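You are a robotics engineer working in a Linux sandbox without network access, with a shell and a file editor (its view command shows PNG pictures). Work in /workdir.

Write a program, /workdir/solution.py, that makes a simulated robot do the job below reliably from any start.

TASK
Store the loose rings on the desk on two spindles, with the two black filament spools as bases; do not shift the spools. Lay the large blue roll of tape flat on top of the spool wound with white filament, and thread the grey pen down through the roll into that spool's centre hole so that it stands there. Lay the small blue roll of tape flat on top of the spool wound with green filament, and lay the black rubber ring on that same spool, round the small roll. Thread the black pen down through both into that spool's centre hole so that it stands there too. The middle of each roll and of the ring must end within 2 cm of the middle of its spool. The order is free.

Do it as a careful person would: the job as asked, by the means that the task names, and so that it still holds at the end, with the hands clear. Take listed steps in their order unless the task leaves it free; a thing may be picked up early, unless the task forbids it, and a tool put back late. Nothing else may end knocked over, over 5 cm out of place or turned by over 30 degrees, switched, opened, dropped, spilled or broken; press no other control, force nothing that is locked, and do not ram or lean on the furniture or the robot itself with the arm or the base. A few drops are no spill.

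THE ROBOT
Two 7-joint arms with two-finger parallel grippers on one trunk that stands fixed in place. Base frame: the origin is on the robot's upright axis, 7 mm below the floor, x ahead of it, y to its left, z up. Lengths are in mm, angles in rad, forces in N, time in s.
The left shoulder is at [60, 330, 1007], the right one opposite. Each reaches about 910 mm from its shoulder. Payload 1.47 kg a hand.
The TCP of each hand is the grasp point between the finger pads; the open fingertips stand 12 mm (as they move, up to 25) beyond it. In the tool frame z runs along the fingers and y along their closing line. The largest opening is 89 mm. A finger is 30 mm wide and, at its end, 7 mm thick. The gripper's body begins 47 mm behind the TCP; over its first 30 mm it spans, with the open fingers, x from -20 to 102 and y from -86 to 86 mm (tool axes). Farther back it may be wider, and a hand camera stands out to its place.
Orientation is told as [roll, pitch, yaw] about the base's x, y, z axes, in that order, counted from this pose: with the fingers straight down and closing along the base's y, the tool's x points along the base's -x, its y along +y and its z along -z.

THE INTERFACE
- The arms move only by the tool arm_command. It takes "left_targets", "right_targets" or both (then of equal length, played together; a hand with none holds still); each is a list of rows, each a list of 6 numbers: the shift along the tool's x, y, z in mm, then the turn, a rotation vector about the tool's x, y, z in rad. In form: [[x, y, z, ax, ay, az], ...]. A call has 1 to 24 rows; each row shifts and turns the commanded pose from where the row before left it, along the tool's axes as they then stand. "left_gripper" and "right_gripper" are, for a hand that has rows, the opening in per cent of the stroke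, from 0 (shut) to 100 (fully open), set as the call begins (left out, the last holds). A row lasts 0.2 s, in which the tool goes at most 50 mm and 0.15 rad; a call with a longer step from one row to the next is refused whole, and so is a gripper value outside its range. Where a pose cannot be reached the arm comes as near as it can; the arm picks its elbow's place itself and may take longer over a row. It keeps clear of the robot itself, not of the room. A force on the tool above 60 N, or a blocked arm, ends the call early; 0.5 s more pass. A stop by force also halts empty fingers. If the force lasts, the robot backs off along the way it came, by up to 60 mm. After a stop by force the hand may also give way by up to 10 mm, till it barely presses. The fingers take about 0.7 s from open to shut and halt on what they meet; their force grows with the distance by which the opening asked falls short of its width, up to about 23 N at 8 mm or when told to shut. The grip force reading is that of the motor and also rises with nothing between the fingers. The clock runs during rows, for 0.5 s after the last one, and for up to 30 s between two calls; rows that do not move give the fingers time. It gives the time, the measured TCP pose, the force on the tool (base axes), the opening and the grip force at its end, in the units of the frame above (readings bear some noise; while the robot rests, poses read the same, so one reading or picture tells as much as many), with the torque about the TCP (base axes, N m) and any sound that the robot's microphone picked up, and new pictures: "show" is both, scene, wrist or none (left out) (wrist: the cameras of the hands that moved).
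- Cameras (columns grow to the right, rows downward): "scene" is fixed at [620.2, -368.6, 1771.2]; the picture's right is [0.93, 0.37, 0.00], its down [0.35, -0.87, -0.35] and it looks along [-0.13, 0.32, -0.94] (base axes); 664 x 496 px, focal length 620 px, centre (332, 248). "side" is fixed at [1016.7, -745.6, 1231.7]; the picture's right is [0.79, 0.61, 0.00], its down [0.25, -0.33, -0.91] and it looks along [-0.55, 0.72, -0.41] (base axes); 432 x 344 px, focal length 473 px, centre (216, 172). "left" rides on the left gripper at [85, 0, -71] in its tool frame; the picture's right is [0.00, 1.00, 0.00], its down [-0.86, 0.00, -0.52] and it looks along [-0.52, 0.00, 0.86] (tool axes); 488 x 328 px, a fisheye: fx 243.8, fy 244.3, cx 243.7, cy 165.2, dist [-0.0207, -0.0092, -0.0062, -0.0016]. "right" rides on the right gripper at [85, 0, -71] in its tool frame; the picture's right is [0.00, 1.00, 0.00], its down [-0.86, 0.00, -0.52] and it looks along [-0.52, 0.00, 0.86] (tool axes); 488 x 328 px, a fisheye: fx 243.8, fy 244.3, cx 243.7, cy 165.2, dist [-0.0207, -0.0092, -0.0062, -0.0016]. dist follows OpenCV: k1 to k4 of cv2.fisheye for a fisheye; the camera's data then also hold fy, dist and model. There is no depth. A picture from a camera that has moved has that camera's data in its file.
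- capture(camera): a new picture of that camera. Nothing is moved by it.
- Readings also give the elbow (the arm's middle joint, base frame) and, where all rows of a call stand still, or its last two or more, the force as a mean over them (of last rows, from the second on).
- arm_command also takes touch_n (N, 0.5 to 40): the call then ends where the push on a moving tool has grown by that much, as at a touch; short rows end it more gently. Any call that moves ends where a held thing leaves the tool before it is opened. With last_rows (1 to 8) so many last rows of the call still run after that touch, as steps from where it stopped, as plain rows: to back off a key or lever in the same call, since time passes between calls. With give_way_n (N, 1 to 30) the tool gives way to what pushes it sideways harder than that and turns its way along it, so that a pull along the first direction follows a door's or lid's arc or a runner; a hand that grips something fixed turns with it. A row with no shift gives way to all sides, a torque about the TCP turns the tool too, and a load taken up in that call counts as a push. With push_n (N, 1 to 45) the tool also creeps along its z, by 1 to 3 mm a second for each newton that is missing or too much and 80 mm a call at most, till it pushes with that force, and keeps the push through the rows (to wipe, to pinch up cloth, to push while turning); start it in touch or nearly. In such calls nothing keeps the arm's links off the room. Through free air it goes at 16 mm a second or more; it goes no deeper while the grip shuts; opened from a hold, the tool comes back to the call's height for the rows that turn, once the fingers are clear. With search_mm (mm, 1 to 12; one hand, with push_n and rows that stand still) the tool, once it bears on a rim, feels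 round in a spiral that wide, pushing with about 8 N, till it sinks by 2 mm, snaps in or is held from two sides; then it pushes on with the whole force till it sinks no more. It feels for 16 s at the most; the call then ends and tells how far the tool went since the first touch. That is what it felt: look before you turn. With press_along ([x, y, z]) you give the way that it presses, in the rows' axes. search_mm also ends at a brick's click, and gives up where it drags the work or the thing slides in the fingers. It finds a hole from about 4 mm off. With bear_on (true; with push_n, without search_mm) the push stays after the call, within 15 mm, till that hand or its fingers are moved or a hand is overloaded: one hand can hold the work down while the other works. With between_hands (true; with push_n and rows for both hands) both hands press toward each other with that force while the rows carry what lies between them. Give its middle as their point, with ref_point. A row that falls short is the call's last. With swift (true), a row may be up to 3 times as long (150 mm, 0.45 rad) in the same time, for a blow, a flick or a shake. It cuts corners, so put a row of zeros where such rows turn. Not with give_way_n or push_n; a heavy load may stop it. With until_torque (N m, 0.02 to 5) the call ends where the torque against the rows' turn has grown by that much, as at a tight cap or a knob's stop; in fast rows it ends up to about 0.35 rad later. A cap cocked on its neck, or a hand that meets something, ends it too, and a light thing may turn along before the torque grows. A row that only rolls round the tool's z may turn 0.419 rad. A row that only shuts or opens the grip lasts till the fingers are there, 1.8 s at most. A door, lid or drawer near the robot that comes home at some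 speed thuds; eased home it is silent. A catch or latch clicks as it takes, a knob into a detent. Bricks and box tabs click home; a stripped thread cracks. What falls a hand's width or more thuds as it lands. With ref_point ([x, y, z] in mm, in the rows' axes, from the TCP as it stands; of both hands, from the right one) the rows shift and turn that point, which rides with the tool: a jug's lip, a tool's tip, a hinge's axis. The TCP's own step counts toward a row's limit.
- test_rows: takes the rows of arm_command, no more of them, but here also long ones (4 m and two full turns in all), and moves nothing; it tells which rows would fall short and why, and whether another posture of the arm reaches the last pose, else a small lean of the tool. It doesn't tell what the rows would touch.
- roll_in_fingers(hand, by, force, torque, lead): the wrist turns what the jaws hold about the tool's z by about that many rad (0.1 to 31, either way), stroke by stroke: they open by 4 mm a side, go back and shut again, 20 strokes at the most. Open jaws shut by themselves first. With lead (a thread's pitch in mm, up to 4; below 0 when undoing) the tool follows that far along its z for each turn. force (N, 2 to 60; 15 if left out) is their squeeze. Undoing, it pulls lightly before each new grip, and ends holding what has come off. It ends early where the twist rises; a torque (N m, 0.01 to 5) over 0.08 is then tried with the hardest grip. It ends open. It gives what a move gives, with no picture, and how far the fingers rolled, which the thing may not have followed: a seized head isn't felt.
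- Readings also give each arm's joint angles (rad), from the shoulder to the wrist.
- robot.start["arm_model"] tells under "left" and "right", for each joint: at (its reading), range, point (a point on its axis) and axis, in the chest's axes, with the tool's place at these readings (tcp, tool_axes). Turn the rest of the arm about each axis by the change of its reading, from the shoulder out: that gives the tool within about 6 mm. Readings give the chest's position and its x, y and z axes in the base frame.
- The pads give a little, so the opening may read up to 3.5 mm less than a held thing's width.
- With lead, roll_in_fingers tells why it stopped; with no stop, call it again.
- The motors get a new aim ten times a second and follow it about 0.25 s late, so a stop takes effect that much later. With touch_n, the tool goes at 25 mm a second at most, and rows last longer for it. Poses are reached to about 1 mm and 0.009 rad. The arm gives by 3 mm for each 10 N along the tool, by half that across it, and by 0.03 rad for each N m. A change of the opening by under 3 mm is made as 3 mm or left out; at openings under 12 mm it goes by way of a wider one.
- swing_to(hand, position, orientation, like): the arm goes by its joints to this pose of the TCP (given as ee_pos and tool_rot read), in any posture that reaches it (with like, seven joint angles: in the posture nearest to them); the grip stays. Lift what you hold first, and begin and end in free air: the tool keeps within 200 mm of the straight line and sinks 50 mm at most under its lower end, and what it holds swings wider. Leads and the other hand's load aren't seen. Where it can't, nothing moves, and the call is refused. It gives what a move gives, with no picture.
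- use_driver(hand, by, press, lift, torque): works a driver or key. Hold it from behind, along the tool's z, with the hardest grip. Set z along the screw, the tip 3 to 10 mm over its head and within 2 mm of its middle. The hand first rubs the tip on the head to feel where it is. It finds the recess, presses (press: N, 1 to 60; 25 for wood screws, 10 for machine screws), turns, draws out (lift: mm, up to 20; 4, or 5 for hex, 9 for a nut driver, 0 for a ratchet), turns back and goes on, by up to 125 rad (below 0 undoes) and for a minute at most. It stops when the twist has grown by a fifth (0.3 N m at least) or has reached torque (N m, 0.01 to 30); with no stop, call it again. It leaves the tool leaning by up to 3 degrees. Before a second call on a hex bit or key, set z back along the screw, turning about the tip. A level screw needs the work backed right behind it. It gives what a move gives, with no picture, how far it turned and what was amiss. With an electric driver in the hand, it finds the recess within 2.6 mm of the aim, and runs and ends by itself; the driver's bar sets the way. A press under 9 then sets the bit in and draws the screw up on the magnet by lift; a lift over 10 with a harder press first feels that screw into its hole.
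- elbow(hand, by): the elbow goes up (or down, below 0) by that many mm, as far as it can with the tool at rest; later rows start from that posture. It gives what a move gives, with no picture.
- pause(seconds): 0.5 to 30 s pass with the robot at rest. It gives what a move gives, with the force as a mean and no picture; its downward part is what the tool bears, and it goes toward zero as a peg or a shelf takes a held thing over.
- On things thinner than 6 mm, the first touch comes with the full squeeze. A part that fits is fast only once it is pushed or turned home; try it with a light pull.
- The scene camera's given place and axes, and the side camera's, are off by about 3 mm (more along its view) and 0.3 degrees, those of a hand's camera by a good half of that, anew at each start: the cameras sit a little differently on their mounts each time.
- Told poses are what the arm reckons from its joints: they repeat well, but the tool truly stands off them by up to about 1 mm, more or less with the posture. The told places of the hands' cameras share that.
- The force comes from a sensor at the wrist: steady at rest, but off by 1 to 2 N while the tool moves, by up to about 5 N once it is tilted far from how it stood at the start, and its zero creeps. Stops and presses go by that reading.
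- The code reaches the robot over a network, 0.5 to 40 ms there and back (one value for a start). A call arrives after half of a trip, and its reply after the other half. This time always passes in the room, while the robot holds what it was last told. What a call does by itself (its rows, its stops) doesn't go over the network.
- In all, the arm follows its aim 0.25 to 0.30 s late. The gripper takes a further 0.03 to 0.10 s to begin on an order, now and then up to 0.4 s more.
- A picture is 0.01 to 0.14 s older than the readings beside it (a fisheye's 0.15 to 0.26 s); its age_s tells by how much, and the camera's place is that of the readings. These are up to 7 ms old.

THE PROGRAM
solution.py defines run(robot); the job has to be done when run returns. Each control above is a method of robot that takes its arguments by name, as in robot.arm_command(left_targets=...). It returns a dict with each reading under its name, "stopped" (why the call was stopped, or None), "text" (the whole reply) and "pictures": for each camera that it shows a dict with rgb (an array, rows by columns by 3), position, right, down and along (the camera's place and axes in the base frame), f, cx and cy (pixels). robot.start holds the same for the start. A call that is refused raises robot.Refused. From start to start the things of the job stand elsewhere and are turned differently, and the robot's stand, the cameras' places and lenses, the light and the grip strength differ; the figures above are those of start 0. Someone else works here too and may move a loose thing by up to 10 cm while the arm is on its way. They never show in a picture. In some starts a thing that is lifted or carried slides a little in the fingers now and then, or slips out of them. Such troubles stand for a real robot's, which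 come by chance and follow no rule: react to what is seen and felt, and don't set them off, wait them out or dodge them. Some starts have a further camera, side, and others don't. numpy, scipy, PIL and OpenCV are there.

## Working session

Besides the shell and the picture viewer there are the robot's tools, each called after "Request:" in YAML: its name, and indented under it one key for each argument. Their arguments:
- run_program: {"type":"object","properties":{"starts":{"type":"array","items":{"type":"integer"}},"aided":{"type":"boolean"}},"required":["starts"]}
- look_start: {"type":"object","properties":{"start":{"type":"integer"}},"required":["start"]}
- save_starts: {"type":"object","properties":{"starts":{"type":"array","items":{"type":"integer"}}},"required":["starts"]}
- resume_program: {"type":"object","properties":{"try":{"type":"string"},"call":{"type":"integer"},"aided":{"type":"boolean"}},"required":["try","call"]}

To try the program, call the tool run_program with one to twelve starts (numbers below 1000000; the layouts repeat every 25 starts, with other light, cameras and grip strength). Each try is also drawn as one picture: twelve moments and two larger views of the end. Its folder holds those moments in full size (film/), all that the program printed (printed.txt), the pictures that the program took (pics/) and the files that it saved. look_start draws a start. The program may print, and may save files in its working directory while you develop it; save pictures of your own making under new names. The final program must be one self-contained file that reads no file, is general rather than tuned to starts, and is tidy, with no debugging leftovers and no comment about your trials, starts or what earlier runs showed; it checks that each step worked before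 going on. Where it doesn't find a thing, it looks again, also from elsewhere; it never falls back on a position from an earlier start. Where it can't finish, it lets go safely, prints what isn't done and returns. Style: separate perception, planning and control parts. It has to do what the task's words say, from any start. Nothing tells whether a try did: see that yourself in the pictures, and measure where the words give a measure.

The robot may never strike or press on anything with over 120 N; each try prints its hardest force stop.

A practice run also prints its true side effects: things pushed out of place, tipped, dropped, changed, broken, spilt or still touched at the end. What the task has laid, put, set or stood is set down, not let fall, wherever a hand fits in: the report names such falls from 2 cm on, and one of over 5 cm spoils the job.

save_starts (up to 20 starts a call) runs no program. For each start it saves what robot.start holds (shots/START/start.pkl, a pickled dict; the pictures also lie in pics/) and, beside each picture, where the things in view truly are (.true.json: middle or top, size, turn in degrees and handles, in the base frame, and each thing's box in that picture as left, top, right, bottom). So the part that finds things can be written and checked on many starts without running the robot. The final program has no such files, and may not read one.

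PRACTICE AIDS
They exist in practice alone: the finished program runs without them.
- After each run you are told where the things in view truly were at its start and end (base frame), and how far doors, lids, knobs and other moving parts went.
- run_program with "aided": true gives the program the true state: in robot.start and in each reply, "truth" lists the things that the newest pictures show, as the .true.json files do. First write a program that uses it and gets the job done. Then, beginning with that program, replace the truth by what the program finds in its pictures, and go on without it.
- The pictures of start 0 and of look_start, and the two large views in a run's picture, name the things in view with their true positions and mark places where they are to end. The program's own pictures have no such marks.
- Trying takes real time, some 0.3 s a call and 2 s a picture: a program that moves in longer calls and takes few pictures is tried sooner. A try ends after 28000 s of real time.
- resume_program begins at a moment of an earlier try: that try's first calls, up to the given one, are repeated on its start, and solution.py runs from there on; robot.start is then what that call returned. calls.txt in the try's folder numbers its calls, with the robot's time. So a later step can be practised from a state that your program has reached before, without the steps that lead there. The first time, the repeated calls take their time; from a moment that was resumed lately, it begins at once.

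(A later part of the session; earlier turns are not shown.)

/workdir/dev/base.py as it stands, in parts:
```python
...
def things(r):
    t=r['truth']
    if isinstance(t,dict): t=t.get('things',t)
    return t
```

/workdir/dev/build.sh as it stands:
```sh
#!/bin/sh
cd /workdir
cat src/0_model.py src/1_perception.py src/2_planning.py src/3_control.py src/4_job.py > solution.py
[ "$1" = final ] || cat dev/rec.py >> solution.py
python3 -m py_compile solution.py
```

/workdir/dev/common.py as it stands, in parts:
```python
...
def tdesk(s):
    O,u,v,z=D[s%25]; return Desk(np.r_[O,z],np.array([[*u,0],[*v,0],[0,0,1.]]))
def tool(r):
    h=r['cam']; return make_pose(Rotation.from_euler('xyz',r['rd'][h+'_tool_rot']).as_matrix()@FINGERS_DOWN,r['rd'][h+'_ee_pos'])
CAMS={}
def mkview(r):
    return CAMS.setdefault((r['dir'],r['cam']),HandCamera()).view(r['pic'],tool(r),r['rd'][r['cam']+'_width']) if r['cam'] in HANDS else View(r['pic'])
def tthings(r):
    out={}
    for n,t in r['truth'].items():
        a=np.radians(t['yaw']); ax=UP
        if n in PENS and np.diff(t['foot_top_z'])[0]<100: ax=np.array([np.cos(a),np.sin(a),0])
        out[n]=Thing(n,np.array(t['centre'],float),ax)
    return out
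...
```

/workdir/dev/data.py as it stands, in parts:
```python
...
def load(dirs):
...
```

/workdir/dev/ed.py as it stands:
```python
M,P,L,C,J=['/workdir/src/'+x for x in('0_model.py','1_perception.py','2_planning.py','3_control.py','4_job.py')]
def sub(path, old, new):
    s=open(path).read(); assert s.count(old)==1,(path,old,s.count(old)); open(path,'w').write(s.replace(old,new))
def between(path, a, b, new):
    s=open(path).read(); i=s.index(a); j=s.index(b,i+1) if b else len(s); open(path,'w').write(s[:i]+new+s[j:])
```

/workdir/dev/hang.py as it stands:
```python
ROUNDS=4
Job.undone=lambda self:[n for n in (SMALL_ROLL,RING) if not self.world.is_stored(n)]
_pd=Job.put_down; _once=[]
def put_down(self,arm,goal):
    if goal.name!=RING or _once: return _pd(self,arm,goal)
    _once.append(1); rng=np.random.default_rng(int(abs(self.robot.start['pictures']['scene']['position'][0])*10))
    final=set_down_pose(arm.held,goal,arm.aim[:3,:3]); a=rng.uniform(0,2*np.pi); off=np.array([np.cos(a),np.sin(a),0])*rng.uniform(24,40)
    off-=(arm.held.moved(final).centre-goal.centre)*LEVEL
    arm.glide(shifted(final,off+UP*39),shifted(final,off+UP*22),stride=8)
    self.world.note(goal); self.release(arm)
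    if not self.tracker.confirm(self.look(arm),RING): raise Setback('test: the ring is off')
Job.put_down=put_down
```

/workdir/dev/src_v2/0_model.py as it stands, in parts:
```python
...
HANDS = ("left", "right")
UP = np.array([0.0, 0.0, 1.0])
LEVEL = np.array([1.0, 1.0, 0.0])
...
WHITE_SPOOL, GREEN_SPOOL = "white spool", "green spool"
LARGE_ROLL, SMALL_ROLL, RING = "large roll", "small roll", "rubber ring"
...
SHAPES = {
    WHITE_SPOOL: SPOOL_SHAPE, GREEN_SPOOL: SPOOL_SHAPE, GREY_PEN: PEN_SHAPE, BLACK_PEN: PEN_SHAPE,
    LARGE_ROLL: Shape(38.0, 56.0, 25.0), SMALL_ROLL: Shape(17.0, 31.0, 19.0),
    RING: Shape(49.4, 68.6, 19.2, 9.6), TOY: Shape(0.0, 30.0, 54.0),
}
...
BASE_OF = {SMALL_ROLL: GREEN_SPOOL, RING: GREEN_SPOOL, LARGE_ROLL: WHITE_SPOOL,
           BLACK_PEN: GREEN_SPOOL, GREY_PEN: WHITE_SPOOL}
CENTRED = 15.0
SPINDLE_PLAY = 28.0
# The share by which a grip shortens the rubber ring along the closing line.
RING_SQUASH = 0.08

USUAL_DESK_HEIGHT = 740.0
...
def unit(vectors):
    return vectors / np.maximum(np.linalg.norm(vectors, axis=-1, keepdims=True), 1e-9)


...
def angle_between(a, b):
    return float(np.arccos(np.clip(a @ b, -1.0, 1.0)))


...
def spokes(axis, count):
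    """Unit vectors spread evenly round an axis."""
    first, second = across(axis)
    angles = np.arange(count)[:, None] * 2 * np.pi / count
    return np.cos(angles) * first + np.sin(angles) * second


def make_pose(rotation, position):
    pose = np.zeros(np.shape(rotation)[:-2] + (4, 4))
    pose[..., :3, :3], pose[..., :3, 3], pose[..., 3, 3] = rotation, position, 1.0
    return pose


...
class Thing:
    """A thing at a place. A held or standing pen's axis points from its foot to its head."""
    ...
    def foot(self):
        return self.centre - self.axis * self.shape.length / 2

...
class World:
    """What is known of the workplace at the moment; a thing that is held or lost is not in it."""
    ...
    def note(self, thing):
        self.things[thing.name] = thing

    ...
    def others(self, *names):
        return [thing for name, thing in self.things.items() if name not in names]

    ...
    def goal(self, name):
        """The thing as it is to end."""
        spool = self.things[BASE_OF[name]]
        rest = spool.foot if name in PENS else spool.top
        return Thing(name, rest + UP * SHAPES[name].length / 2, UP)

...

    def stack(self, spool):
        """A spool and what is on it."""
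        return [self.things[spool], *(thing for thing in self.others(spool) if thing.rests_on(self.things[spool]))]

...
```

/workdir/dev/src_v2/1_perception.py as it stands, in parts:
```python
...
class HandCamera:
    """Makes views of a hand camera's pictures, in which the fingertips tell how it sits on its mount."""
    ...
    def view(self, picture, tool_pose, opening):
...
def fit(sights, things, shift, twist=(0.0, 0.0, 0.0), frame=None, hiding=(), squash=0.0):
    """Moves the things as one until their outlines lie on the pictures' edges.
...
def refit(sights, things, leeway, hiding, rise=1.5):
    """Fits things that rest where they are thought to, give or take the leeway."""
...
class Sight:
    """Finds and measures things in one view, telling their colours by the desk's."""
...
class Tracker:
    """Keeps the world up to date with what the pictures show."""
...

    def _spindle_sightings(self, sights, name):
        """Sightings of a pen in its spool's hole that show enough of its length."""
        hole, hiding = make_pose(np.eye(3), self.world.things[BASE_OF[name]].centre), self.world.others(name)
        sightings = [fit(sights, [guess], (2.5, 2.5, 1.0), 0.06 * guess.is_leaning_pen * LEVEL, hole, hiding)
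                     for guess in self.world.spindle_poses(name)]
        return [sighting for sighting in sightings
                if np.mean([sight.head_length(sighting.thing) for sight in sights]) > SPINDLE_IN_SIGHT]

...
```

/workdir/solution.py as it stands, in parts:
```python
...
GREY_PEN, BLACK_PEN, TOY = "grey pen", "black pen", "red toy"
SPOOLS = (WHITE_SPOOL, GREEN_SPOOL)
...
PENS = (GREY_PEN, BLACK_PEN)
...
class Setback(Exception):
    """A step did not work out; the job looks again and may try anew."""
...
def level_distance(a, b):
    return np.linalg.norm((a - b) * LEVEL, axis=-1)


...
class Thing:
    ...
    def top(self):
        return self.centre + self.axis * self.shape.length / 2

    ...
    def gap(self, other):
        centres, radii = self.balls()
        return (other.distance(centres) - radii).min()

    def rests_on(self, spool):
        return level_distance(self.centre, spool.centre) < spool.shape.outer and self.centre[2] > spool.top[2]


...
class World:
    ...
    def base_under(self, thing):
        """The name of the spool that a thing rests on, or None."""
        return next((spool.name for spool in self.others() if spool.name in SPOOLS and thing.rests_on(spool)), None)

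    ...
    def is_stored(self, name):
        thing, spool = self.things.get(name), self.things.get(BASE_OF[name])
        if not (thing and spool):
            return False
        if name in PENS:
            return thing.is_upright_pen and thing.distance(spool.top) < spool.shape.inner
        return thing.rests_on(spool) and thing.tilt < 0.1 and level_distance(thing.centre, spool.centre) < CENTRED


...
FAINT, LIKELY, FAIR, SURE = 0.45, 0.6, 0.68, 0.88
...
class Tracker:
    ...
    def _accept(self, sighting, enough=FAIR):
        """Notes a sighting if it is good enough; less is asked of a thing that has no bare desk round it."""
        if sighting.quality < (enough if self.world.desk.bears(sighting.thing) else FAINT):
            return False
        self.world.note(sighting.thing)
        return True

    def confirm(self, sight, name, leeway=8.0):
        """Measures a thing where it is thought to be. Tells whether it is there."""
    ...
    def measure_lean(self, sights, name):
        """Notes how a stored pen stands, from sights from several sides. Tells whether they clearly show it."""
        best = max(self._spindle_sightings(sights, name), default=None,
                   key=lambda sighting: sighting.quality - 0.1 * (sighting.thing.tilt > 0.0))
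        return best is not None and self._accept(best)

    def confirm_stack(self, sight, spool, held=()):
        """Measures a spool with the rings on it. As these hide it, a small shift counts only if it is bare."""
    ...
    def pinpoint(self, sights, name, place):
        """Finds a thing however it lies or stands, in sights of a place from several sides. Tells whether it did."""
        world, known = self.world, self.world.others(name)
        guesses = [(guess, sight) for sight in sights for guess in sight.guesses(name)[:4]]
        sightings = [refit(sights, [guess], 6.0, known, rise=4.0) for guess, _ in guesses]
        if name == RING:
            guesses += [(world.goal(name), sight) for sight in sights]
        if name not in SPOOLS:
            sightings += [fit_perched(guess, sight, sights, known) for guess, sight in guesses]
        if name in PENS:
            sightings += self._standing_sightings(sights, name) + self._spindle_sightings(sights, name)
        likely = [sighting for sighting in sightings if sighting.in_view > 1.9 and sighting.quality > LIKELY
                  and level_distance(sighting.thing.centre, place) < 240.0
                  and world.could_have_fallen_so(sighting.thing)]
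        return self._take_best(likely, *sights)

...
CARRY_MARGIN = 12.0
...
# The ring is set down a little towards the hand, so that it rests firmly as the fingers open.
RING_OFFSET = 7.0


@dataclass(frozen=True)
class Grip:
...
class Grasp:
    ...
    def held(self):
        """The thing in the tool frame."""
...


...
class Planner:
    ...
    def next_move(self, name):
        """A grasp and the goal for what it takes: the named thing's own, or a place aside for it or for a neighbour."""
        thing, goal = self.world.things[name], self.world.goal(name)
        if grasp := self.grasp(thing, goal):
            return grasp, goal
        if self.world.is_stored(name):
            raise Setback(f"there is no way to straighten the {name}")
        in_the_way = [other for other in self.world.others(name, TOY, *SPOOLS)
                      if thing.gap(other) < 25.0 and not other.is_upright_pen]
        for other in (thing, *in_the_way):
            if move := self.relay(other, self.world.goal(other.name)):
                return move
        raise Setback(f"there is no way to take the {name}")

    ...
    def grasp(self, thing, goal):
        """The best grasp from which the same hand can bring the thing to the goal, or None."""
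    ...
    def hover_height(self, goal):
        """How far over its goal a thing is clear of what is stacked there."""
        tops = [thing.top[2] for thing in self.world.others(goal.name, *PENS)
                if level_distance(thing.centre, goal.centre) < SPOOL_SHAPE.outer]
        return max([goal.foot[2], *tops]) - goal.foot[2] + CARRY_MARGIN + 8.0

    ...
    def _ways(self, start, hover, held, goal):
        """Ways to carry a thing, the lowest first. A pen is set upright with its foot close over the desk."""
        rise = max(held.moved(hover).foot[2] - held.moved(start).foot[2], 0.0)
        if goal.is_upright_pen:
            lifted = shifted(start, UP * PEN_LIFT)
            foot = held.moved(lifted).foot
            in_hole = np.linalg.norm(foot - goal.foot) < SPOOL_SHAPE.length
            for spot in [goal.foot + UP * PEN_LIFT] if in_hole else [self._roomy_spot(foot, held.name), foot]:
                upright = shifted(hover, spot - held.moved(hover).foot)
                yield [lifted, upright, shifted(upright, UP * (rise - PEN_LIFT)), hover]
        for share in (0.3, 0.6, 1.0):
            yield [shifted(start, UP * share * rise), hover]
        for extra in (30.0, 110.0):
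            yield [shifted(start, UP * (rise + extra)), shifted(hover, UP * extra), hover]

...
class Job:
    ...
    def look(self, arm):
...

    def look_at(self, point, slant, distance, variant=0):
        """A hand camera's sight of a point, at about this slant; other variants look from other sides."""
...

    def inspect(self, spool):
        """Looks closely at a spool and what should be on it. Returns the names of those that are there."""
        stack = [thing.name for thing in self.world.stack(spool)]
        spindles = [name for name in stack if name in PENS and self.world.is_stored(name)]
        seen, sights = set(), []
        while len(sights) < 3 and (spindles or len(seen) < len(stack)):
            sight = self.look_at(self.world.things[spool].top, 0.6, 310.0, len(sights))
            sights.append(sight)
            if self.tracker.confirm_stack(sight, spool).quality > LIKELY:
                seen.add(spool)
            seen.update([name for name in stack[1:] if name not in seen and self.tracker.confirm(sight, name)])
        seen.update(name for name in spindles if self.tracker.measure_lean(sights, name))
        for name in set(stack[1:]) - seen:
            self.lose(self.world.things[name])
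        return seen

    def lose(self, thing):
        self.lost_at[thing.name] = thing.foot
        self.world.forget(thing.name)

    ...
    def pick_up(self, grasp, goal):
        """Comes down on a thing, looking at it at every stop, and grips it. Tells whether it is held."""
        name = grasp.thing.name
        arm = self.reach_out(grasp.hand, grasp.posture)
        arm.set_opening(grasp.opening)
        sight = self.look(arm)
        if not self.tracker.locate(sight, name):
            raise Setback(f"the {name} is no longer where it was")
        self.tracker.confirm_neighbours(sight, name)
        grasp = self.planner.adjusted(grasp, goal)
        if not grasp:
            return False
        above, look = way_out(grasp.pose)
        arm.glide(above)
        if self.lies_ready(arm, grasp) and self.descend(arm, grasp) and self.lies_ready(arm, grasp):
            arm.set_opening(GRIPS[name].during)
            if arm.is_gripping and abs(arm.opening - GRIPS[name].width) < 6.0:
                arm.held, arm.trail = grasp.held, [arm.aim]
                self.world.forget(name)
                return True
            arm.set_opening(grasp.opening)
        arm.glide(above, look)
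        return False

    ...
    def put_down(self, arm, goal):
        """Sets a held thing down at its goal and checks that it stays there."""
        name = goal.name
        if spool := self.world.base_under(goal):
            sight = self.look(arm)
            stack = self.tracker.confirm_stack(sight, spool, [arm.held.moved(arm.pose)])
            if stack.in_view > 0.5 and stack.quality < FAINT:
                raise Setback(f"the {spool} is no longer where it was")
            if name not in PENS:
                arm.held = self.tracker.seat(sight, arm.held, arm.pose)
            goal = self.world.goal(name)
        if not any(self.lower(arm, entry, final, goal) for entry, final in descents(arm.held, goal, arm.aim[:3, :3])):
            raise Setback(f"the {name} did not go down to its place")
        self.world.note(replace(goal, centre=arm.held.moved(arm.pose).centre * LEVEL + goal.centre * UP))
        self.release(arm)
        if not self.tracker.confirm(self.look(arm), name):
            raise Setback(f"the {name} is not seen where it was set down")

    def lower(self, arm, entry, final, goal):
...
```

```bash
cd /workdir && python - <<'EOF'
exec(open('dev/ed.py').read())
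sub(M,'''SPINDLE_PLAY = 28.0
''','''SPINDLE_PLAY = 28.0
# A ring that has tipped off a spool comes to rest about this far out and at this slant.
HANGING_OFFSET, HANGING_SLANT = 38.0, 0.58
''')
sub(M,'''    def stack(self, spool):''','''    def hanging_poses(self):
        """The ways in which the rubber ring can hang off its spool, with its low side on the desk."""
        shape, sides = SHAPES[RING], spokes(UP, 10)
        height = shape.rounding + np.sin(HANGING_SLANT) * (shape.inner + shape.outer) / 2
        centres = self.things[BASE_OF[RING]].foot + UP * height + HANGING_OFFSET * sides
        return [Thing(RING, centre, unit(UP + np.tan(HANGING_SLANT) * side)) for centre, side in zip(centres, sides)]

    def stack(self, spool):''')
sub(P,'''    def _spindle_sightings(self''','''    def _hanging_sightings(self, sights):
        """Sightings of the rubber ring as it would hang off its spool."""
        hub, hiding = make_pose(np.eye(3), self.world.things[BASE_OF[RING]].top), self.world.others(RING)
        return [fit(sights, [guess], (4.0, 4.0, 1.0), (0.03, 0.03, 0.2), hub, hiding)
                for guess in self.world.hanging_poses()]

    def _spindle_sightings(self''')
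EOF
cat > dev/mk_hang.py <<'EOF'
import sys; sys.path.insert(0,'/workdir/dev')
from common import *
S=[]
for d in sys.argv[1:]:
    if not os.path.exists(d+'/log.pkl'): continue
    R=load([d]); n=0; first=None
    for r in R:
        T=r['truth']
        if len(T)<7 or r['cam'] not in HANDS: continue
        first=first or T
        g,sp=np.array(T[RING]['centre']),np.array(T[GREEN_SPOOL]['centre']); P=tool(r)
        on=np.linalg.norm((g-sp)[:2])<65 and 12<g[2]-sp[2]<33
        post='look<put_down' in r['tag'] and 29<r['rd'][r['cam']+'_width']<31 and np.linalg.norm(P[:3,3]-g)<175
        insp='inspect' in r['tag'] and abs((sp-r['pic']['position'])@r['pic']['right'])<12 and abs(np.linalg.norm(sp+UP*20-r['pic']['position'])-310)<12
        cam=CAMS.setdefault((d,r['cam']),HandCamera())
        if len(cam.offsets)<3: mkview(r)
        if on and (post or insp) and n<(5 if T[RING]['tilt']>10 else 2):
            n+=1; S.append(dict(r=r,off=list(cam.offsets),first=first,post=post))
pickle.dump(S,open('/tmp/hang.pkl','wb')); print(len(S),sum(k['r']['truth'][RING]['tilt']>10 for k in S))
EOF
cat > dev/t_hang.py <<'EOF'
import sys; sys.path.insert(0,'/workdir/dev')
from common import *
F=[]
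for k in pickle.load(open('/tmp/hang.pkl','rb')):
    r=k['r']; T=tthings(r); d=tdesk(r['s']); d.corner[2]=T[WHITE_SPOOL].foot[2]; P=tool(r)
    cam=HandCamera(); cam.offsets=list(k['off']); s=Sight(cam.view(r['pic'],P,r['rd'][r['cam']+'_width']),d)
    w=World(d,dict(T)); w.note(Thing(GREEN_SPOOL,np.array(k['first'][GREEN_SPOOL]['centre']),UP)); w.note(w.goal(SMALL_ROLL)); tilt=r['truth'][RING]['tilt']
    w.note(w.goal(RING) if tilt>10 else T[RING]); tr=Tracker(w)
    f=refit([s],[w.things[RING]],8.,w.others(RING)); t=time.time(); h=max(tr._hanging_sightings([s]),key=lambda x:x.quality); t=time.time()-t
    if tilt>10:
        o=(T[RING].centre-T[GREEN_SPOOL].centre)*LEVEL; ax=unit(UP+np.tan(np.radians(tilt))*unit(o))
        print(r['dir'][5:],r['i'],'post' if k['post'] else 'insp','d%.0f t%d flat %.2f hang %.2f'%(np.linalg.norm(o),tilt,f.quality,h.quality),(h.thing.centre-T[RING].centre).round(),'%.0f deg %.1fs'%(np.degrees(angle_between(ax,h.thing.axis)),t))
    else: F.append((round(f.quality-h.quality,2),round(f.quality,2),round(h.quality,2),r['s'],r['i'],int(k['post'])))
F=np.array(F,float); np.set_printoptions(suppress=True); print(len(F)); print(F[np.argsort(F[:,0])][:8]); print(np.percentile(F[:,1:3],[0,5,50,95,100],axis=0))
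EOF
export OMP_NUM_THREADS=1; python dev/mk_hang.py runs/02[3-9]_* runs/03[0-7]_* runs/047_* && python dev/t_hang.py
```

```text
121 21
024_start52 65 insp d38 t33 flat 0.58 hang 0.81 [ 0.  0. -1.] 0 deg 0.8s
024_start52 68 insp d38 t33 flat 0.71 hang 0.90 [ 0.  1. -1.] 5 deg 0.8s
027_start51 104 insp d37 t34 flat 0.51 hang 0.90 [ 0.  0. -2.] 0 deg 0.7s
047_start188 62 post d33 t36 flat 0.51 hang 0.63 [-1.  0. -5.] 1 deg 0.7s
047_start188 72 insp d33 t36 flat 0.51 hang 0.92 [ 0.  4. -6.] 0 deg 0.8s
047_start188 75 insp d33 t36 flat 0.70 hang 0.84 [ 1. -2. -3.] 10 deg 0.8s
047_start188 78 insp d33 t36 flat 0.61 hang 0.80 [ 2. -1. -4.] 2 deg 0.7s
047_start190 62 post d42 t31 flat 0.36 hang 0.60 [0. 1. 1.] 1 deg 0.7s
047_start190 71 insp d42 t31 flat 0.36 hang 0.59 [-1.  2.  1.] 1 deg 0.6s
047_start190 74 insp d42 t31 flat 0.40 hang 0.71 [ 0. -1.  2.] 1 deg 0.7s
047_start190 77 insp d42 t31 flat 0.43 hang 0.71 [-2. -1.  1.] 2 deg 0.8s
047_start190 137 insp d52 t28 flat 0.34 hang 0.73 [-1. -5.  5.] 2 deg 0.8s
047_start192 62 post d40 t33 flat 0.49 hang 0.77 [0. 0. 2.] 2 deg 0.7s
047_start192 71 insp d40 t33 flat 0.61 hang 0.80 [-0.  1.  1.] 0 deg 0.7s
047_start192 74 insp d40 t33 flat 0.54 hang 0.89 [-1. -2.  0.] 0 deg 0.8s
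047_start192 77 insp d40 t33 flat 0.63 hang 0.87 [-3. -1.  1.] 2 deg 1.2s
047_start195 113 insp d38 t34 flat 0.66 hang 0.87 [ 0. -0. -0.] 2 deg 0.7s
047_start195 173 insp d38 t34 flat 0.49 hang 0.77 [ 0.  2. -1.] 1 deg 0.7s
047_start195 176 insp d38 t34 flat 0.57 hang 0.89 [ 0. -1. -1.] 1 deg 0.7s
047_start195 179 insp d38 t34 flat 0.63 hang 0.86 [ 1.  0. -1.] 1 deg 0.7s
047_start195 235 insp d38 t34 flat 0.67 hang 0.88 [ 0.  0. -0.] 2 deg 0.7s
100
[[ -0.13   0.8    0.94  56.   107.     1.  ]
 [ -0.12   0.72   0.84 159.    67.     1.  ]
 [ -0.09   0.78   0.88 133.    69.     1.  ]
 [ -0.07   0.72   0.79 190.    67.     1.  ]
 [ -0.06   0.7    0.76  61.    67.     1.  ]
 [ -0.06   0.65   0.71  66.   181.     1.  ]
 [ -0.03   0.86   0.9  161.    67.     1.  ]
 [ -0.03   0.82   0.85  81.    69.     1.  ]]
[[0.58   0.33  ]
 [0.6595 0.398 ]
 [0.78   0.51  ]
 [0.8905 0.85  ]
 [0.95   0.94  ]]
```

```bash
cd /workdir && python - <<'EOF'
s=open('dev/t_hang.py').read()
s=s[:s.index("    if tilt>10:\n        o=")]+'''    F.append((tilt>10,round(f.quality-h.quality,2),round(f.quality,2),round(h.quality,2),round(f.in_view,2),round(h.in_view,2),round(f.quality*f.in_view-max(x.quality*x.in_view for x in tr._hanging_sightings([s])),2),r['s'],r['i'],int(k['post'])))
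F=np.array(F,float); np.set_printoptions(suppress=True,linewidth=150); A=F[F[:,0]==0]; print(A[np.argsort(A[:,1])][:10,1:]); print(A[np.argsort(A[:,6])][:6,1:]); print(F[F[:,0]==1][:,1:])
'''
open('dev/t_hang2.py','w').write(s)
EOF
OMP_NUM_THREADS=1 python dev/t_hang2.py
```

```text
[[ -0.13   0.8    0.94   1.01   0.8    0.06  56.   107.     1.  ]
 [ -0.12   0.72   0.84   1.04   0.81   0.07 159.    67.     1.  ]
 [ -0.09   0.78   0.88   1.1    0.85   0.12 133.    69.     1.  ]
 [ -0.07   0.72   0.79   1.     0.77   0.1  190.    67.     1.  ]
 [ -0.06   0.7    0.76   0.99   0.8    0.09  61.    67.     1.  ]
 [ -0.06   0.65   0.71   0.98   0.79   0.07  66.   181.     1.  ]
 [ -0.03   0.86   0.9    1.     0.76   0.18 161.    67.     1.  ]
 [ -0.03   0.82   0.85   1.05   0.81   0.17  81.    69.     1.  ]
 [ -0.03   0.79   0.81   1.02   0.79   0.17 153.   105.     1.  ]
 [ -0.02   0.83   0.85   1.     0.81   0.15  54.    68.     1.  ]]
[[ -0.13   0.8    0.94   1.01   0.8    0.06  56.   107.     1.  ]
 [ -0.12   0.72   0.84   1.04   0.81   0.07 159.    67.     1.  ]
 [ -0.06   0.65   0.71   0.98   0.79   0.07  66.   181.     1.  ]
 [  0.02   0.74   0.71   0.96   0.88   0.08  16.    67.     1.  ]
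 [ -0.06   0.7    0.76   0.99   0.8    0.09  61.    67.     1.  ]
 [  0.05   0.75   0.69   1.08   1.04   0.09  51.   143.     1.  ]]
[[ -0.23   0.58   0.81   1.12   0.83  -0.02  52.    65.     0.  ]
 [ -0.19   0.71   0.9    1.02   1.14  -0.3   52.    68.     0.  ]
 [ -0.4    0.51   0.9    1.13   0.82  -0.19  51.   104.     0.  ]
 [ -0.12   0.51   0.63   1.14   1.14  -0.13 188.    62.     1.  ]
 [ -0.41   0.51   0.92   1.04   0.81  -0.22 188.    72.     0.  ]
 [ -0.15   0.7    0.84   1.04   1.12  -0.24 188.    75.     0.  ]
 [ -0.19   0.61   0.8    1.12   1.14  -0.23 188.    78.     0.  ]
 [ -0.25   0.36   0.6    1.02   1.14  -0.33 190.    62.     1.  ]
 [ -0.23   0.36   0.59   1.05   1.14  -0.3  190.    71.     0.  ]
 [ -0.31   0.4    0.71   1.13   1.14  -0.36 190.    74.     0.  ]
 [ -0.28   0.43   0.71   1.14   0.99  -0.21 190.    77.     0.  ]
 [ -0.39   0.34   0.73   1.14   1.14  -0.44 190.   137.     0.  ]
 [ -0.28   0.49   0.77   1.14   1.04  -0.27 192.    62.     1.  ]
 [ -0.19   0.61   0.8    1.06   1.14  -0.27 192.    71.     0.  ]
 [ -0.34   0.54   0.89   1.1    0.98  -0.27 192.    74.     0.  ]
 [ -0.23   0.63   0.87   1.05   1.13  -0.32 192.    77.     0.  ]
 [ -0.22   0.66   0.87   1.04   1.14  -0.32 195.   113.     0.  ]
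 [ -0.28   0.49   0.77   1.14   0.95  -0.18 195.   173.     0.  ]
 [ -0.32   0.57   0.89   1.02   1.14  -0.43 195.   176.     0.  ]
 [ -0.23   0.63   0.86   1.05   1.14  -0.33 195.   179.     0.  ]
 [ -0.21   0.67   0.88   1.04   1.14  -0.31 195.   235.     0.  ]]
```

```bash
cd /workdir && python - <<'EOF'
exec(open('dev/ed.py').read())
sub(M,'''        return level_distance(self.centre, spool.centre) < spool.shape.outer and self.centre[2] > spool.top[2]
''','''        """Whether it is on top of a spool; a ring has to lie flat there."""
        is_over = level_distance(self.centre, spool.centre) < spool.shape.outer and self.centre[2] > spool.top[2]
        return is_over and (self.name in PENS or self.tilt < 0.1)
''')
sub(M,'thing.rests_on(spool) and thing.tilt < 0.1 and level','thing.rests_on(spool) and level')
sub(P,'''    def _spindle_sightings(self''','''    def finds_hanging(self, sights, name):
        """Whether a thing is the rubber ring and has tipped off its spool; if so, that is noted.

        From one side both ways of lying can fit well, so the one that explains more outline wins.
        """
        world, thing = self.world, self.world.things[name]
        if name != RING or world.base_under(thing) != BASE_OF[RING]:
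            return False
        flat = refit(sights, [thing], 8.0, world.others(name))
        best = max([flat, *self._hanging_sightings(sights)], key=lambda sighting: sighting.quality * sighting.in_view)
        return best is not flat and self._accept(best)

    def _spindle_sightings(self''')
sub(P,'''            guesses += [(world.goal(name), sight) for sight in sights]
''','''            guesses += [(world.goal(name), sight) for sight in sights]
            sightings += self._hanging_sightings(sights)
''')
between(J,'    def inspect(self, spool):','    def lose(self','''    def inspect(self, spool):
        """Looks closely at a spool and what should be on it. Returns the names of those that are there."""
        world, tracker = self.world, self.tracker
        names = [thing.name for thing in world.stack(spool)[1:]]
        sights = [self.look_at(world.things[spool].top, 0.6, 310.0, side) for side in range(3 if names else 1)]
        names = [name for name in names if not tracker.finds_hanging(sights, name)]
        seen = [spool] * any(tracker.confirm_stack(sight, spool).quality > LIKELY for sight in sights)
        for name in names:
            is_measured = name in PENS and world.is_stored(name) and tracker.measure_lean(sights, name)
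            if is_measured or any(tracker.confirm(sight, name) for sight in sights):
                seen.append(name)
            else:
                self.lose(world.things[name])
        return seen

''')
sub(J,'''        if not self.tracker.confirm(self.look(arm), name):
            raise Setback(f"the {name} is not seen where it was set down")
''','''        sight = self.look(arm)
        for thing in self.world.stack(spool)[:0:-1] if spool and name == RING else [goal]:
            if self.tracker.finds_hanging([sight], thing.name) or not self.tracker.confirm(sight, thing.name):
                raise Setback(f"the {thing.name} is not seen where it was set down")
''')
between(L,'''        thing, goal = self.world.things[name], self.world.goal(name)
        if grasp''','''            if move := self.relay''','''        thing, goal, ring = self.world.things[name], self.world.goal(name), self.world.things.get(RING)
        if name == SMALL_ROLL and ring and goal.gap(ring) < 20.0:
            to_move = [ring]
        elif grasp := self.grasp(thing, goal):
            return grasp, goal
        elif self.world.is_stored(name):
            raise Setback(f"there is no way to straighten the {name}")
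        else:
            to_move = [thing, *(other for other in self.world.others(name, TOY, *SPOOLS)
                                if thing.gap(other) < 25.0 and not other.is_upright_pen)]
        for other in to_move:
''')
sub(L,'''RING_OFFSET = 7.0
''','''RING_OFFSET = 7.0
# The ring is carried this much higher than other things, as it can droop in the fingers.
RING_HEADROOM = 7.0
''')
sub(L,"- goal.foot[2] + CARRY_MARGIN + 8.0","- goal.foot[2] + CARRY_MARGIN + 8.0 + RING_HEADROOM * (goal.name == RING)")
sub(L,"        for share in (0.3, 0.6, 1.0):\n","        for share in (1.0,) if held.name == RING else (0.3, 0.6, 1.0):\n")
s=open('dev/hang.py').read()
s=s.replace("if not self.tracker.confirm(self.look(arm),RING): raise","s=self.look(arm)\n    if self.tracker.finds_hanging([s],RING) or not self.tracker.confirm(s,RING): raise").replace("ROUNDS=4","ROUNDS=6")
open('dev/hang.py','w').write(s)
EOF
awk 'length>120' src/*; dev/build.sh && cat dev/hang.py >> solution.py
```

```text
(no output)
```

Request:
run_program:
  starts: [190,188,192,195,199,191]
  aided: true

```text
start 190: the program ran to its end; ended at 218 s after 131 calls; force stops 0; side effects: none; picture: runs/048_start190/film.png
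truly, at the start (base frame, mm): masking tape middle [715.0, 155.0, 743.0], turned 32.0 degrees; filament spool middle [563.0, -44.0, 750.0], turned 126.0 degrees; pen middle [378.0, -30.0, 735.0], turned -37.0 degrees; insulating tape middle [524.0, 141.0, 740.0], turned 22.0 degrees; filament spool middle [676.0, -236.0, 750.0], turned -152.0 degrees; ball stand middle [829.0, -80.0, 740.0], turned 46.0 degrees; pen middle [464.0, -199.0, 735.0], turned -33.0 degrees; keyboard esc key middle [724.0, -354.0, 745.0], slid to -0.0 (shut 0.0, open 3.0); keyboard letter z key middle [748.0, -351.0, 745.0], slid to -0.0 (shut 0.0, open 3.0); keyboard letter a key middle [758.0, -333.0, 745.0], slid to -0.0 (shut 0.0, open 3.0); keyboard letter x key middle [760.0, -367.0, 745.0], slid to -0.0 (shut 0.0, open 3.0); keyboard letter s key middle [770.0, -348.0, 745.0], slid to -0.0 (shut 0.0, open 3.0); keyboard letter q key middle [770.0, -316.0, 745.0], slid to -0.0 (shut 0.0, open 3.0); keyboard letter c key middle [772.0, -382.0, 745.0], slid to -0.0 (shut 0.0, open 3.0); keyboard letter w key middle [782.0, -332.0, 745.0], slid to -0.0 (shut 0.0, open 3.0); keyboard letter d key middle [782.0, -364.0, 745.0], slid to -0.0 (shut 0.0, open 3.0)
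truly, at the end (base frame, mm): masking tape middle [715.0, 155.0, 743.0], turned 32.0 degrees; filament spool middle [563.0, -44.0, 750.0], turned 126.0 degrees; pen middle [378.0, -30.0, 735.0], turned -37.0 degrees; insulating tape middle [678.0, -242.0, 780.0], turned -19.0 degrees; filament spool middle [676.0, -240.0, 750.0], turned -152.0 degrees; ball stand middle [671.0, -244.0, 780.0], turned -149.0 degrees; pen middle [464.0, -199.0, 735.0], turned -33.0 degrees; flannel shirt middle [437.0, 626.0, 1430.0], turned -49.0 degrees
truly, parts that move: keyboard esc key slides from 0 (shut) to 3 (open) mm: -0 at the start, -0 to -0 on the way, -0 at the end; keyboard letter z key slides from 0 (shut) to 3 (open) mm: -0 at the start, -0 to -0 on the way, -0 at the end; keyboard letter a key slides from 0 (shut) to 3 (open) mm: -0 at the start, -0 to -0 on the way, -0 at the end; keyboard letter x key slides from 0 (shut) to 3 (open) mm: -0 at the start, -0 to -0 on the way, -0 at the end; keyboard letter s key slides from 0 (shut) to 3 (open) mm: -0 at the start, -0 to -0 on the way, -0 at the end; keyboard letter q key slides from 0 (shut) to 3 (open) mm: -0 at the start, -0 to -0 on the way, -0 at the end; keyboard letter c key slides from 0 (shut) to 3 (open) mm: -0 at the start, -0 to -0 on the way, -0 at the end; keyboard letter w key slides from 0 (shut) to 3 (open) mm: -0 at the start, -0 to -0 on the way, -0 at the end
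Setback: test: the ring is off.

start 188: the program ran to its end; ended at 200 s after 131 calls; force stops 0; side effects: none; picture: runs/048_start188/film.png
truly, at the start (base frame, mm): masking tape middle [634.0, 30.0, 756.0], turned -92.0 degrees; filament spool middle [513.0, -133.0, 763.0], turned 137.0 degrees; pen middle [519.0, 77.0, 748.0], turned -151.0 degrees; insulating tape middle [375.0, -76.0, 753.0], turned -32.0 degrees; filament spool middle [644.0, -322.0, 763.0], turned 87.0 degrees; ball stand middle [792.0, -194.0, 753.0], turned 52.0 degrees; pen middle [447.0, -243.0, 748.0], turned -78.0 degrees; keyboard esc key middle [710.0, -430.0, 758.0], slid to -0.0 (shut 0.0, open 3.0); keyboard letter z key middle [734.0, -427.0, 758.0], slid to -0.0 (shut 0.0, open 3.0); keyboard letter a key middle [744.0, -409.0, 758.0], slid to -0.0 (shut 0.0, open 3.0); keyboard letter x key middle [746.0, -442.0, 758.0], slid to -0.0 (shut 0.0, open 3.0); flannel shirt middle [427.0, 552.0, 1443.0], turned -49.0 degrees; keyboard letter q key middle [756.0, -392.0, 758.0], slid to -0.0 (shut 0.0, open 3.0); keyboard letter s key middle [757.0, -424.0, 758.0], slid to -0.0 (shut 0.0, open 3.0); keyboard one key middle [767.0, -374.0, 758.0], slid to -0.0 (shut 0.0, open 3.0); keyboard letter w key middle [768.0, -407.0, 758.0], slid to -0.0 (shut 0.0, open 3.0)
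truly, at the end (base frame, mm): masking tape middle [634.0, 30.0, 756.0], turned -92.0 degrees; filament spool middle [513.0, -133.0, 763.0], turned 137.0 degrees; pen middle [519.0, 77.0, 748.0], turned -151.0 degrees; insulating tape middle [645.0, -322.0, 793.0], turned -66.0 degrees; filament spool middle [644.0, -322.0, 763.0], turned 87.0 degrees; ball stand middle [641.0, -329.0, 793.0], turned -20.0 degrees; pen middle [447.0, -243.0, 748.0], turned -78.0 degrees; flannel shirt middle [427.0, 552.0, 1443.0], turned -49.0 degrees
truly, parts that move: keyboard esc key slides from 0 (shut) to 3 (open) mm: -0 at the start, -0 to -0 on the way, -0 at the end; keyboard letter z key slides from 0 (shut) to 3 (open) mm: -0 at the start, -0 to -0 on the way, -0 at the end; keyboard letter a key slides from 0 (shut) to 3 (open) mm: -0 at the start, -0 to -0 on the way, -0 at the end; keyboard letter x key slides from 0 (shut) to 3 (open) mm: -0 at the start, -0 to -0 on the way, -0 at the end; keyboard letter q key slides from 0 (shut) to 3 (open) mm: -0 at the start, -0 to -0 on the way, -0 at the end; keyboard letter s key slides from 0 (shut) to 3 (open) mm: -0 at the start, -0 to -0 on the way, -0 at the end; keyboard one key slides from 0 (shut) to 3 (open) mm: -0 at the start, -0 to -0 on the way, -0 at the end; keyboard letter w key slides from 0 (shut) to 3 (open) mm: -0 at the start, -0 to -0 on the way, -0 at the end
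Setback: test: the ring is off.

start 192: the program ran to its end; ended at 207 s after 131 calls; force stops 0; side effects: none; picture: runs/048_start192/film.png
truly, at the start (base frame, mm): masking tape middle [413.0, 609.0, 757.0], turned 13.0 degrees; filament spool middle [535.0, 419.0, 765.0], turned -7.0 degrees; pen middle [454.0, 288.0, 749.0], turned -149.0 degrees; insulating tape middle [344.0, 376.0, 754.0], turned 106.0 degrees; filament spool middle [685.0, 175.0, 765.0], turned 158.0 degrees; ball stand middle [743.0, 569.0, 755.0], turned 12.0 degrees; pen middle [445.0, 170.0, 749.0], turned -161.0 degrees; rubber stress toy middle [596.0, 568.0, 771.0], turned -7.0 degrees
truly, at the end (base frame, mm): masking tape middle [413.0, 609.0, 757.0], turned 13.0 degrees; filament spool middle [535.0, 419.0, 765.0], turned -7.0 degrees; pen middle [454.0, 288.0, 749.0], turned -149.0 degrees; insulating tape middle [687.0, 172.0, 794.0], turned 86.0 degrees; filament spool middle [691.0, 168.0, 765.0], turned 159.0 degrees; ball stand middle [697.0, 172.0, 795.0], turned 116.0 degrees; pen middle [445.0, 170.0, 749.0], turned -161.0 degrees; flannel shirt middle [-44.0, 741.0, 1444.0], turned -7.0 degrees
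truly, parts that move: keyboard one key slides from 0 (shut) to 3 (open) mm: -0 at the start, -0 to -0 on the way, -0 at the end; keyboard letter q key slides from 0 (shut) to 3 (open) mm: -0 at the start, -0 to -0 on the way, -0 at the end; keyboard two key slides from 0 (shut) to 3 (open) mm: -0 at the start, -0 to -0 on the way, -0 at the end; keyboard letter a key slides from 0 (shut) to 3 (open) mm: -0 at the start, -0 to -0 on the way, -0 at the end; keyboard esc key slides from 0 (shut) to 3 (open) mm: -0 at the start, -0 to -0 on the way, -0 at the end; keyboard letter z key slides from 0 (shut) to 3 (open) mm: -0 at the start, -0 to -0 on the way, -0 at the end; keyboard letter s key slides from 0 (shut) to 3 (open) mm: -0 at the start, -0 to -0 on the way, -0 at the end; keyboard letter w key slides from 0 (shut) to 3 (open) mm: -0 at the start, -0 to -0 on the way, -0 at the end
Setback: test: the ring is off.

start 195: the program ran to its end; ended at 216 s after 131 calls; force stops 0; side effects: none; picture: runs/048_start195/film.png
truly, at the start (base frame, mm): masking tape middle [554.0, 207.0, 760.0], turned -145.0 degrees; filament spool middle [566.0, 3.0, 768.0], turned -47.0 degrees; pen middle [483.0, 123.0, 752.0], turned 117.0 degrees; insulating tape middle [450.0, -56.0, 757.0], turned 23.0 degrees; filament spool middle [622.0, -160.0, 768.0], turned 25.0 degrees; ball stand middle [794.0, -49.0, 758.0], turned -47.0 degrees; pen middle [547.0, -293.0, 752.0], turned -17.0 degrees; keyboard esc key middle [685.0, -336.0, 763.0], slid to -0.0 (shut 0.0, open 3.0); keyboard letter z key middle [708.0, -332.0, 763.0], slid to -0.0 (shut 0.0, open 3.0); keyboard letter a key middle [718.0, -314.0, 763.0], slid to -0.0 (shut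 0.0, open 3.0); keyboard letter q key middle [729.0, -297.0, 763.0], slid to -0.0 (shut 0.0, open 3.0); keyboard one key middle [739.0, -278.0, 763.0], slid to -0.0 (shut 0.0, open 3.0)
truly, at the end (base frame, mm): masking tape middle [554.0, 207.0, 760.0], turned -145.0 degrees; filament spool middle [566.0, 3.0, 768.0], turned -47.0 degrees; pen middle [483.0, 123.0, 752.0], turned 117.0 degrees; insulating tape middle [623.0, -160.0, 797.0], turned 1.0 degrees; filament spool middle [624.0, -161.0, 768.0], turned 23.0 degrees; ball stand middle [622.0, -168.0, 798.0], turned -119.0 degrees; pen middle [547.0, -293.0, 752.0], turned -17.0 degrees; flannel shirt middle [364.0, 634.0, 1447.0], turned -47.0 degrees
truly, parts that move: keyboard esc key slides from 0 (shut) to 3 (open) mm: -0 at the start, -0 to -0 on the way, -0 at the end; keyboard letter z key slides from 0 (shut) to 3 (open) mm: -0 at the start, -0 to -0 on the way, -0 at the end; keyboard letter a key slides from 0 (shut) to 3 (open) mm: -0 at the start, -0 to -0 on the way, -0 at the end; keyboard letter q key slides from 0 (shut) to 3 (open) mm: -0 at the start, -0 to -0 on the way, -0 at the end; keyboard one key slides from 0 (shut) to 3 (open) mm: -0 at the start, -0 to -0 on the way, -0 at the end; keyboard two key slides from 0 (shut) to 3 (open) mm: -0 at the start, -0 to -0 on the way, -0 at the end; keyboard letter w key slides from 0 (shut) to 3 (open) mm: -0 at the start, -0 to -0 on the way, -0 at the end; keyboard letter s key slides from 0 (shut) to 3 (open) mm: -0 at the start, -0 to -0 on the way, -0 at the end
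Setback: test: the ring is off.

start 199: the program ran to its end; ended at 221 s after 131 calls; force stops 0; side effects: none; picture: runs/048_start199/film.png
truly, at the start (base frame, mm): masking tape middle [634.0, 179.0, 754.0], turned -64.0 degrees; filament spool middle [613.0, 0.0, 761.0], turned -40.0 degrees; pen middle [449.0, -128.0, 746.0], turned 171.0 degrees; insulating tape middle [533.0, 80.0, 751.0], turned 160.0 degrees; filament spool middle [699.0, -163.0, 761.0], turned -40.0 degrees; ball stand middle [799.0, -23.0, 751.0], turned -47.0 degrees; pen middle [567.0, -226.0, 746.0], turned -76.0 degrees; rubber stress toy middle [769.0, 131.0, 767.0], turned -40.0 degrees
truly, at the end (base frame, mm): masking tape middle [634.0, 179.0, 754.0], turned -64.0 degrees; filament spool middle [613.0, 0.0, 761.0], turned -40.0 degrees; pen middle [449.0, -128.0, 746.0], turned 171.0 degrees; insulating tape middle [698.0, -160.0, 791.0], turned 134.0 degrees; filament spool middle [699.0, -160.0, 761.0], turned -40.0 degrees; ball stand middle [690.0, -162.0, 791.0], turned 137.0 degrees; pen middle [567.0, -226.0, 746.0], turned -76.0 degrees; flannel shirt middle [328.0, 627.0, 1441.0], turned -40.0 degrees
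truly, parts that move: keyboard one key slides from 0 (shut) to 3 (open) mm: -0 at the start, -0 to -0 on the way, -0 at the end; keyboard letter q key slides from 0 (shut) to 3 (open) mm: -0 at the start, -0 to -0 on the way, -0 at the end; keyboard letter a key slides from 0 (shut) to 3 (open) mm: -0 at the start, -0 to -0 on the way, -0 at the end; keyboard esc key slides from 0 (shut) to 3 (open) mm: -0 at the start, -0 to -0 on the way, -0 at the end; keyboard two key slides from 0 (shut) to 3 (open) mm: -0 at the start, -0 to -0 on the way, -0 at the end; keyboard letter z key slides from 0 (shut) to 3 (open) mm: -0 at the start, -0 to -0 on the way, -0 at the end; keyboard letter w key slides from 0 (shut) to 3 (open) mm: -0 at the start, -0 to -0 on the way, -0 at the end; keyboard letter s key slides from 0 (shut) to 3 (open) mm: -0 at the start, -0 to -0 on the way, -0 at the end
Setback: test: the ring is off.

start 191: the program ran to its end; ended at 258 s after 167 calls; force stops 0; side effects: none; picture: runs/048_start191/film.png
truly, at the start (base frame, mm): masking tape middle [692.0, 153.0, 758.0], turned 39.0 degrees; filament spool middle [596.0, -75.0, 765.0], turned 134.0 degrees; pen middle [464.0, 19.0, 750.0], turned 13.0 degrees; insulating tape middle [559.0, 115.0, 755.0], turned -32.0 degrees; filament spool middle [669.0, -209.0, 765.0], turned -127.0 degrees; ball stand middle [894.0, -40.0, 755.0], turned 39.0 degrees; pen middle [558.0, -284.0, 750.0], turned -61.0 degrees
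truly, at the end (base frame, mm): masking tape middle [692.0, 153.0, 758.0], turned 39.0 degrees; filament spool middle [596.0, -75.0, 765.0], turned 134.0 degrees; pen middle [464.0, 19.0, 750.0], turned 13.0 degrees; insulating tape middle [674.0, -210.0, 795.0], turned -61.0 degrees; filament spool middle [670.0, -209.0, 765.0], turned -126.0 degrees; ball stand middle [671.0, -211.0, 795.0], turned 172.0 degrees; pen middle [558.0, -284.0, 750.0], turned -61.0 degrees; flannel shirt middle [411.0, 604.0, 1445.0], turned -46.0 degrees
truly, parts that move: keyboard one key slides from 0 (shut) to 3 (open) mm: -0 at the start, -0 to -0 on the way, -0 at the end; keyboard esc key slides from 0 (shut) to 3 (open) mm: -0 at the start, -0 to -0 on the way, -0 at the end; keyboard letter q key slides from 0 (shut) to 3 (open) mm: -0 at the start, -0 to -0 on the way, -0 at the end; keyboard letter a key slides from 0 (shut) to 3 (open) mm: -0 at the start, -0 to -0 on the way, -0 at the end; keyboard letter z key slides from 0 (shut) to 3 (open) mm: -0 at the start, -0 to -0 on the way, -0 at the end; keyboard two key slides from 0 (shut) to 3 (open) mm: -0 at the start, -0 to -0 on the way, -0 at the end; keyboard letter w key slides from 0 (shut) to 3 (open) mm: -0 at the start, -0 to -0 on the way, -0 at the end; keyboard letter s key slides from 0 (shut) to 3 (open) mm: -0 at the start, -0 to -0 on the way, -0 at the end
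Setback: test: the ring is off.
```

```bash
cd /workdir && dev/build.sh final && awk 'length>120' src/* solution.py | head; wc -l solution.py src/*; python -m pyflakes solution.py 2>&1 | head; grep -n "hang.py\|recorder\|open(" solution.py | head
```

```text
  1902 solution.py
   379 src/0_model.py
   596 src/1_perception.py
   508 src/2_planning.py
   111 src/3_control.py
   308 src/4_job.py
  3804 total
python3.13: No module named pyflakes
```

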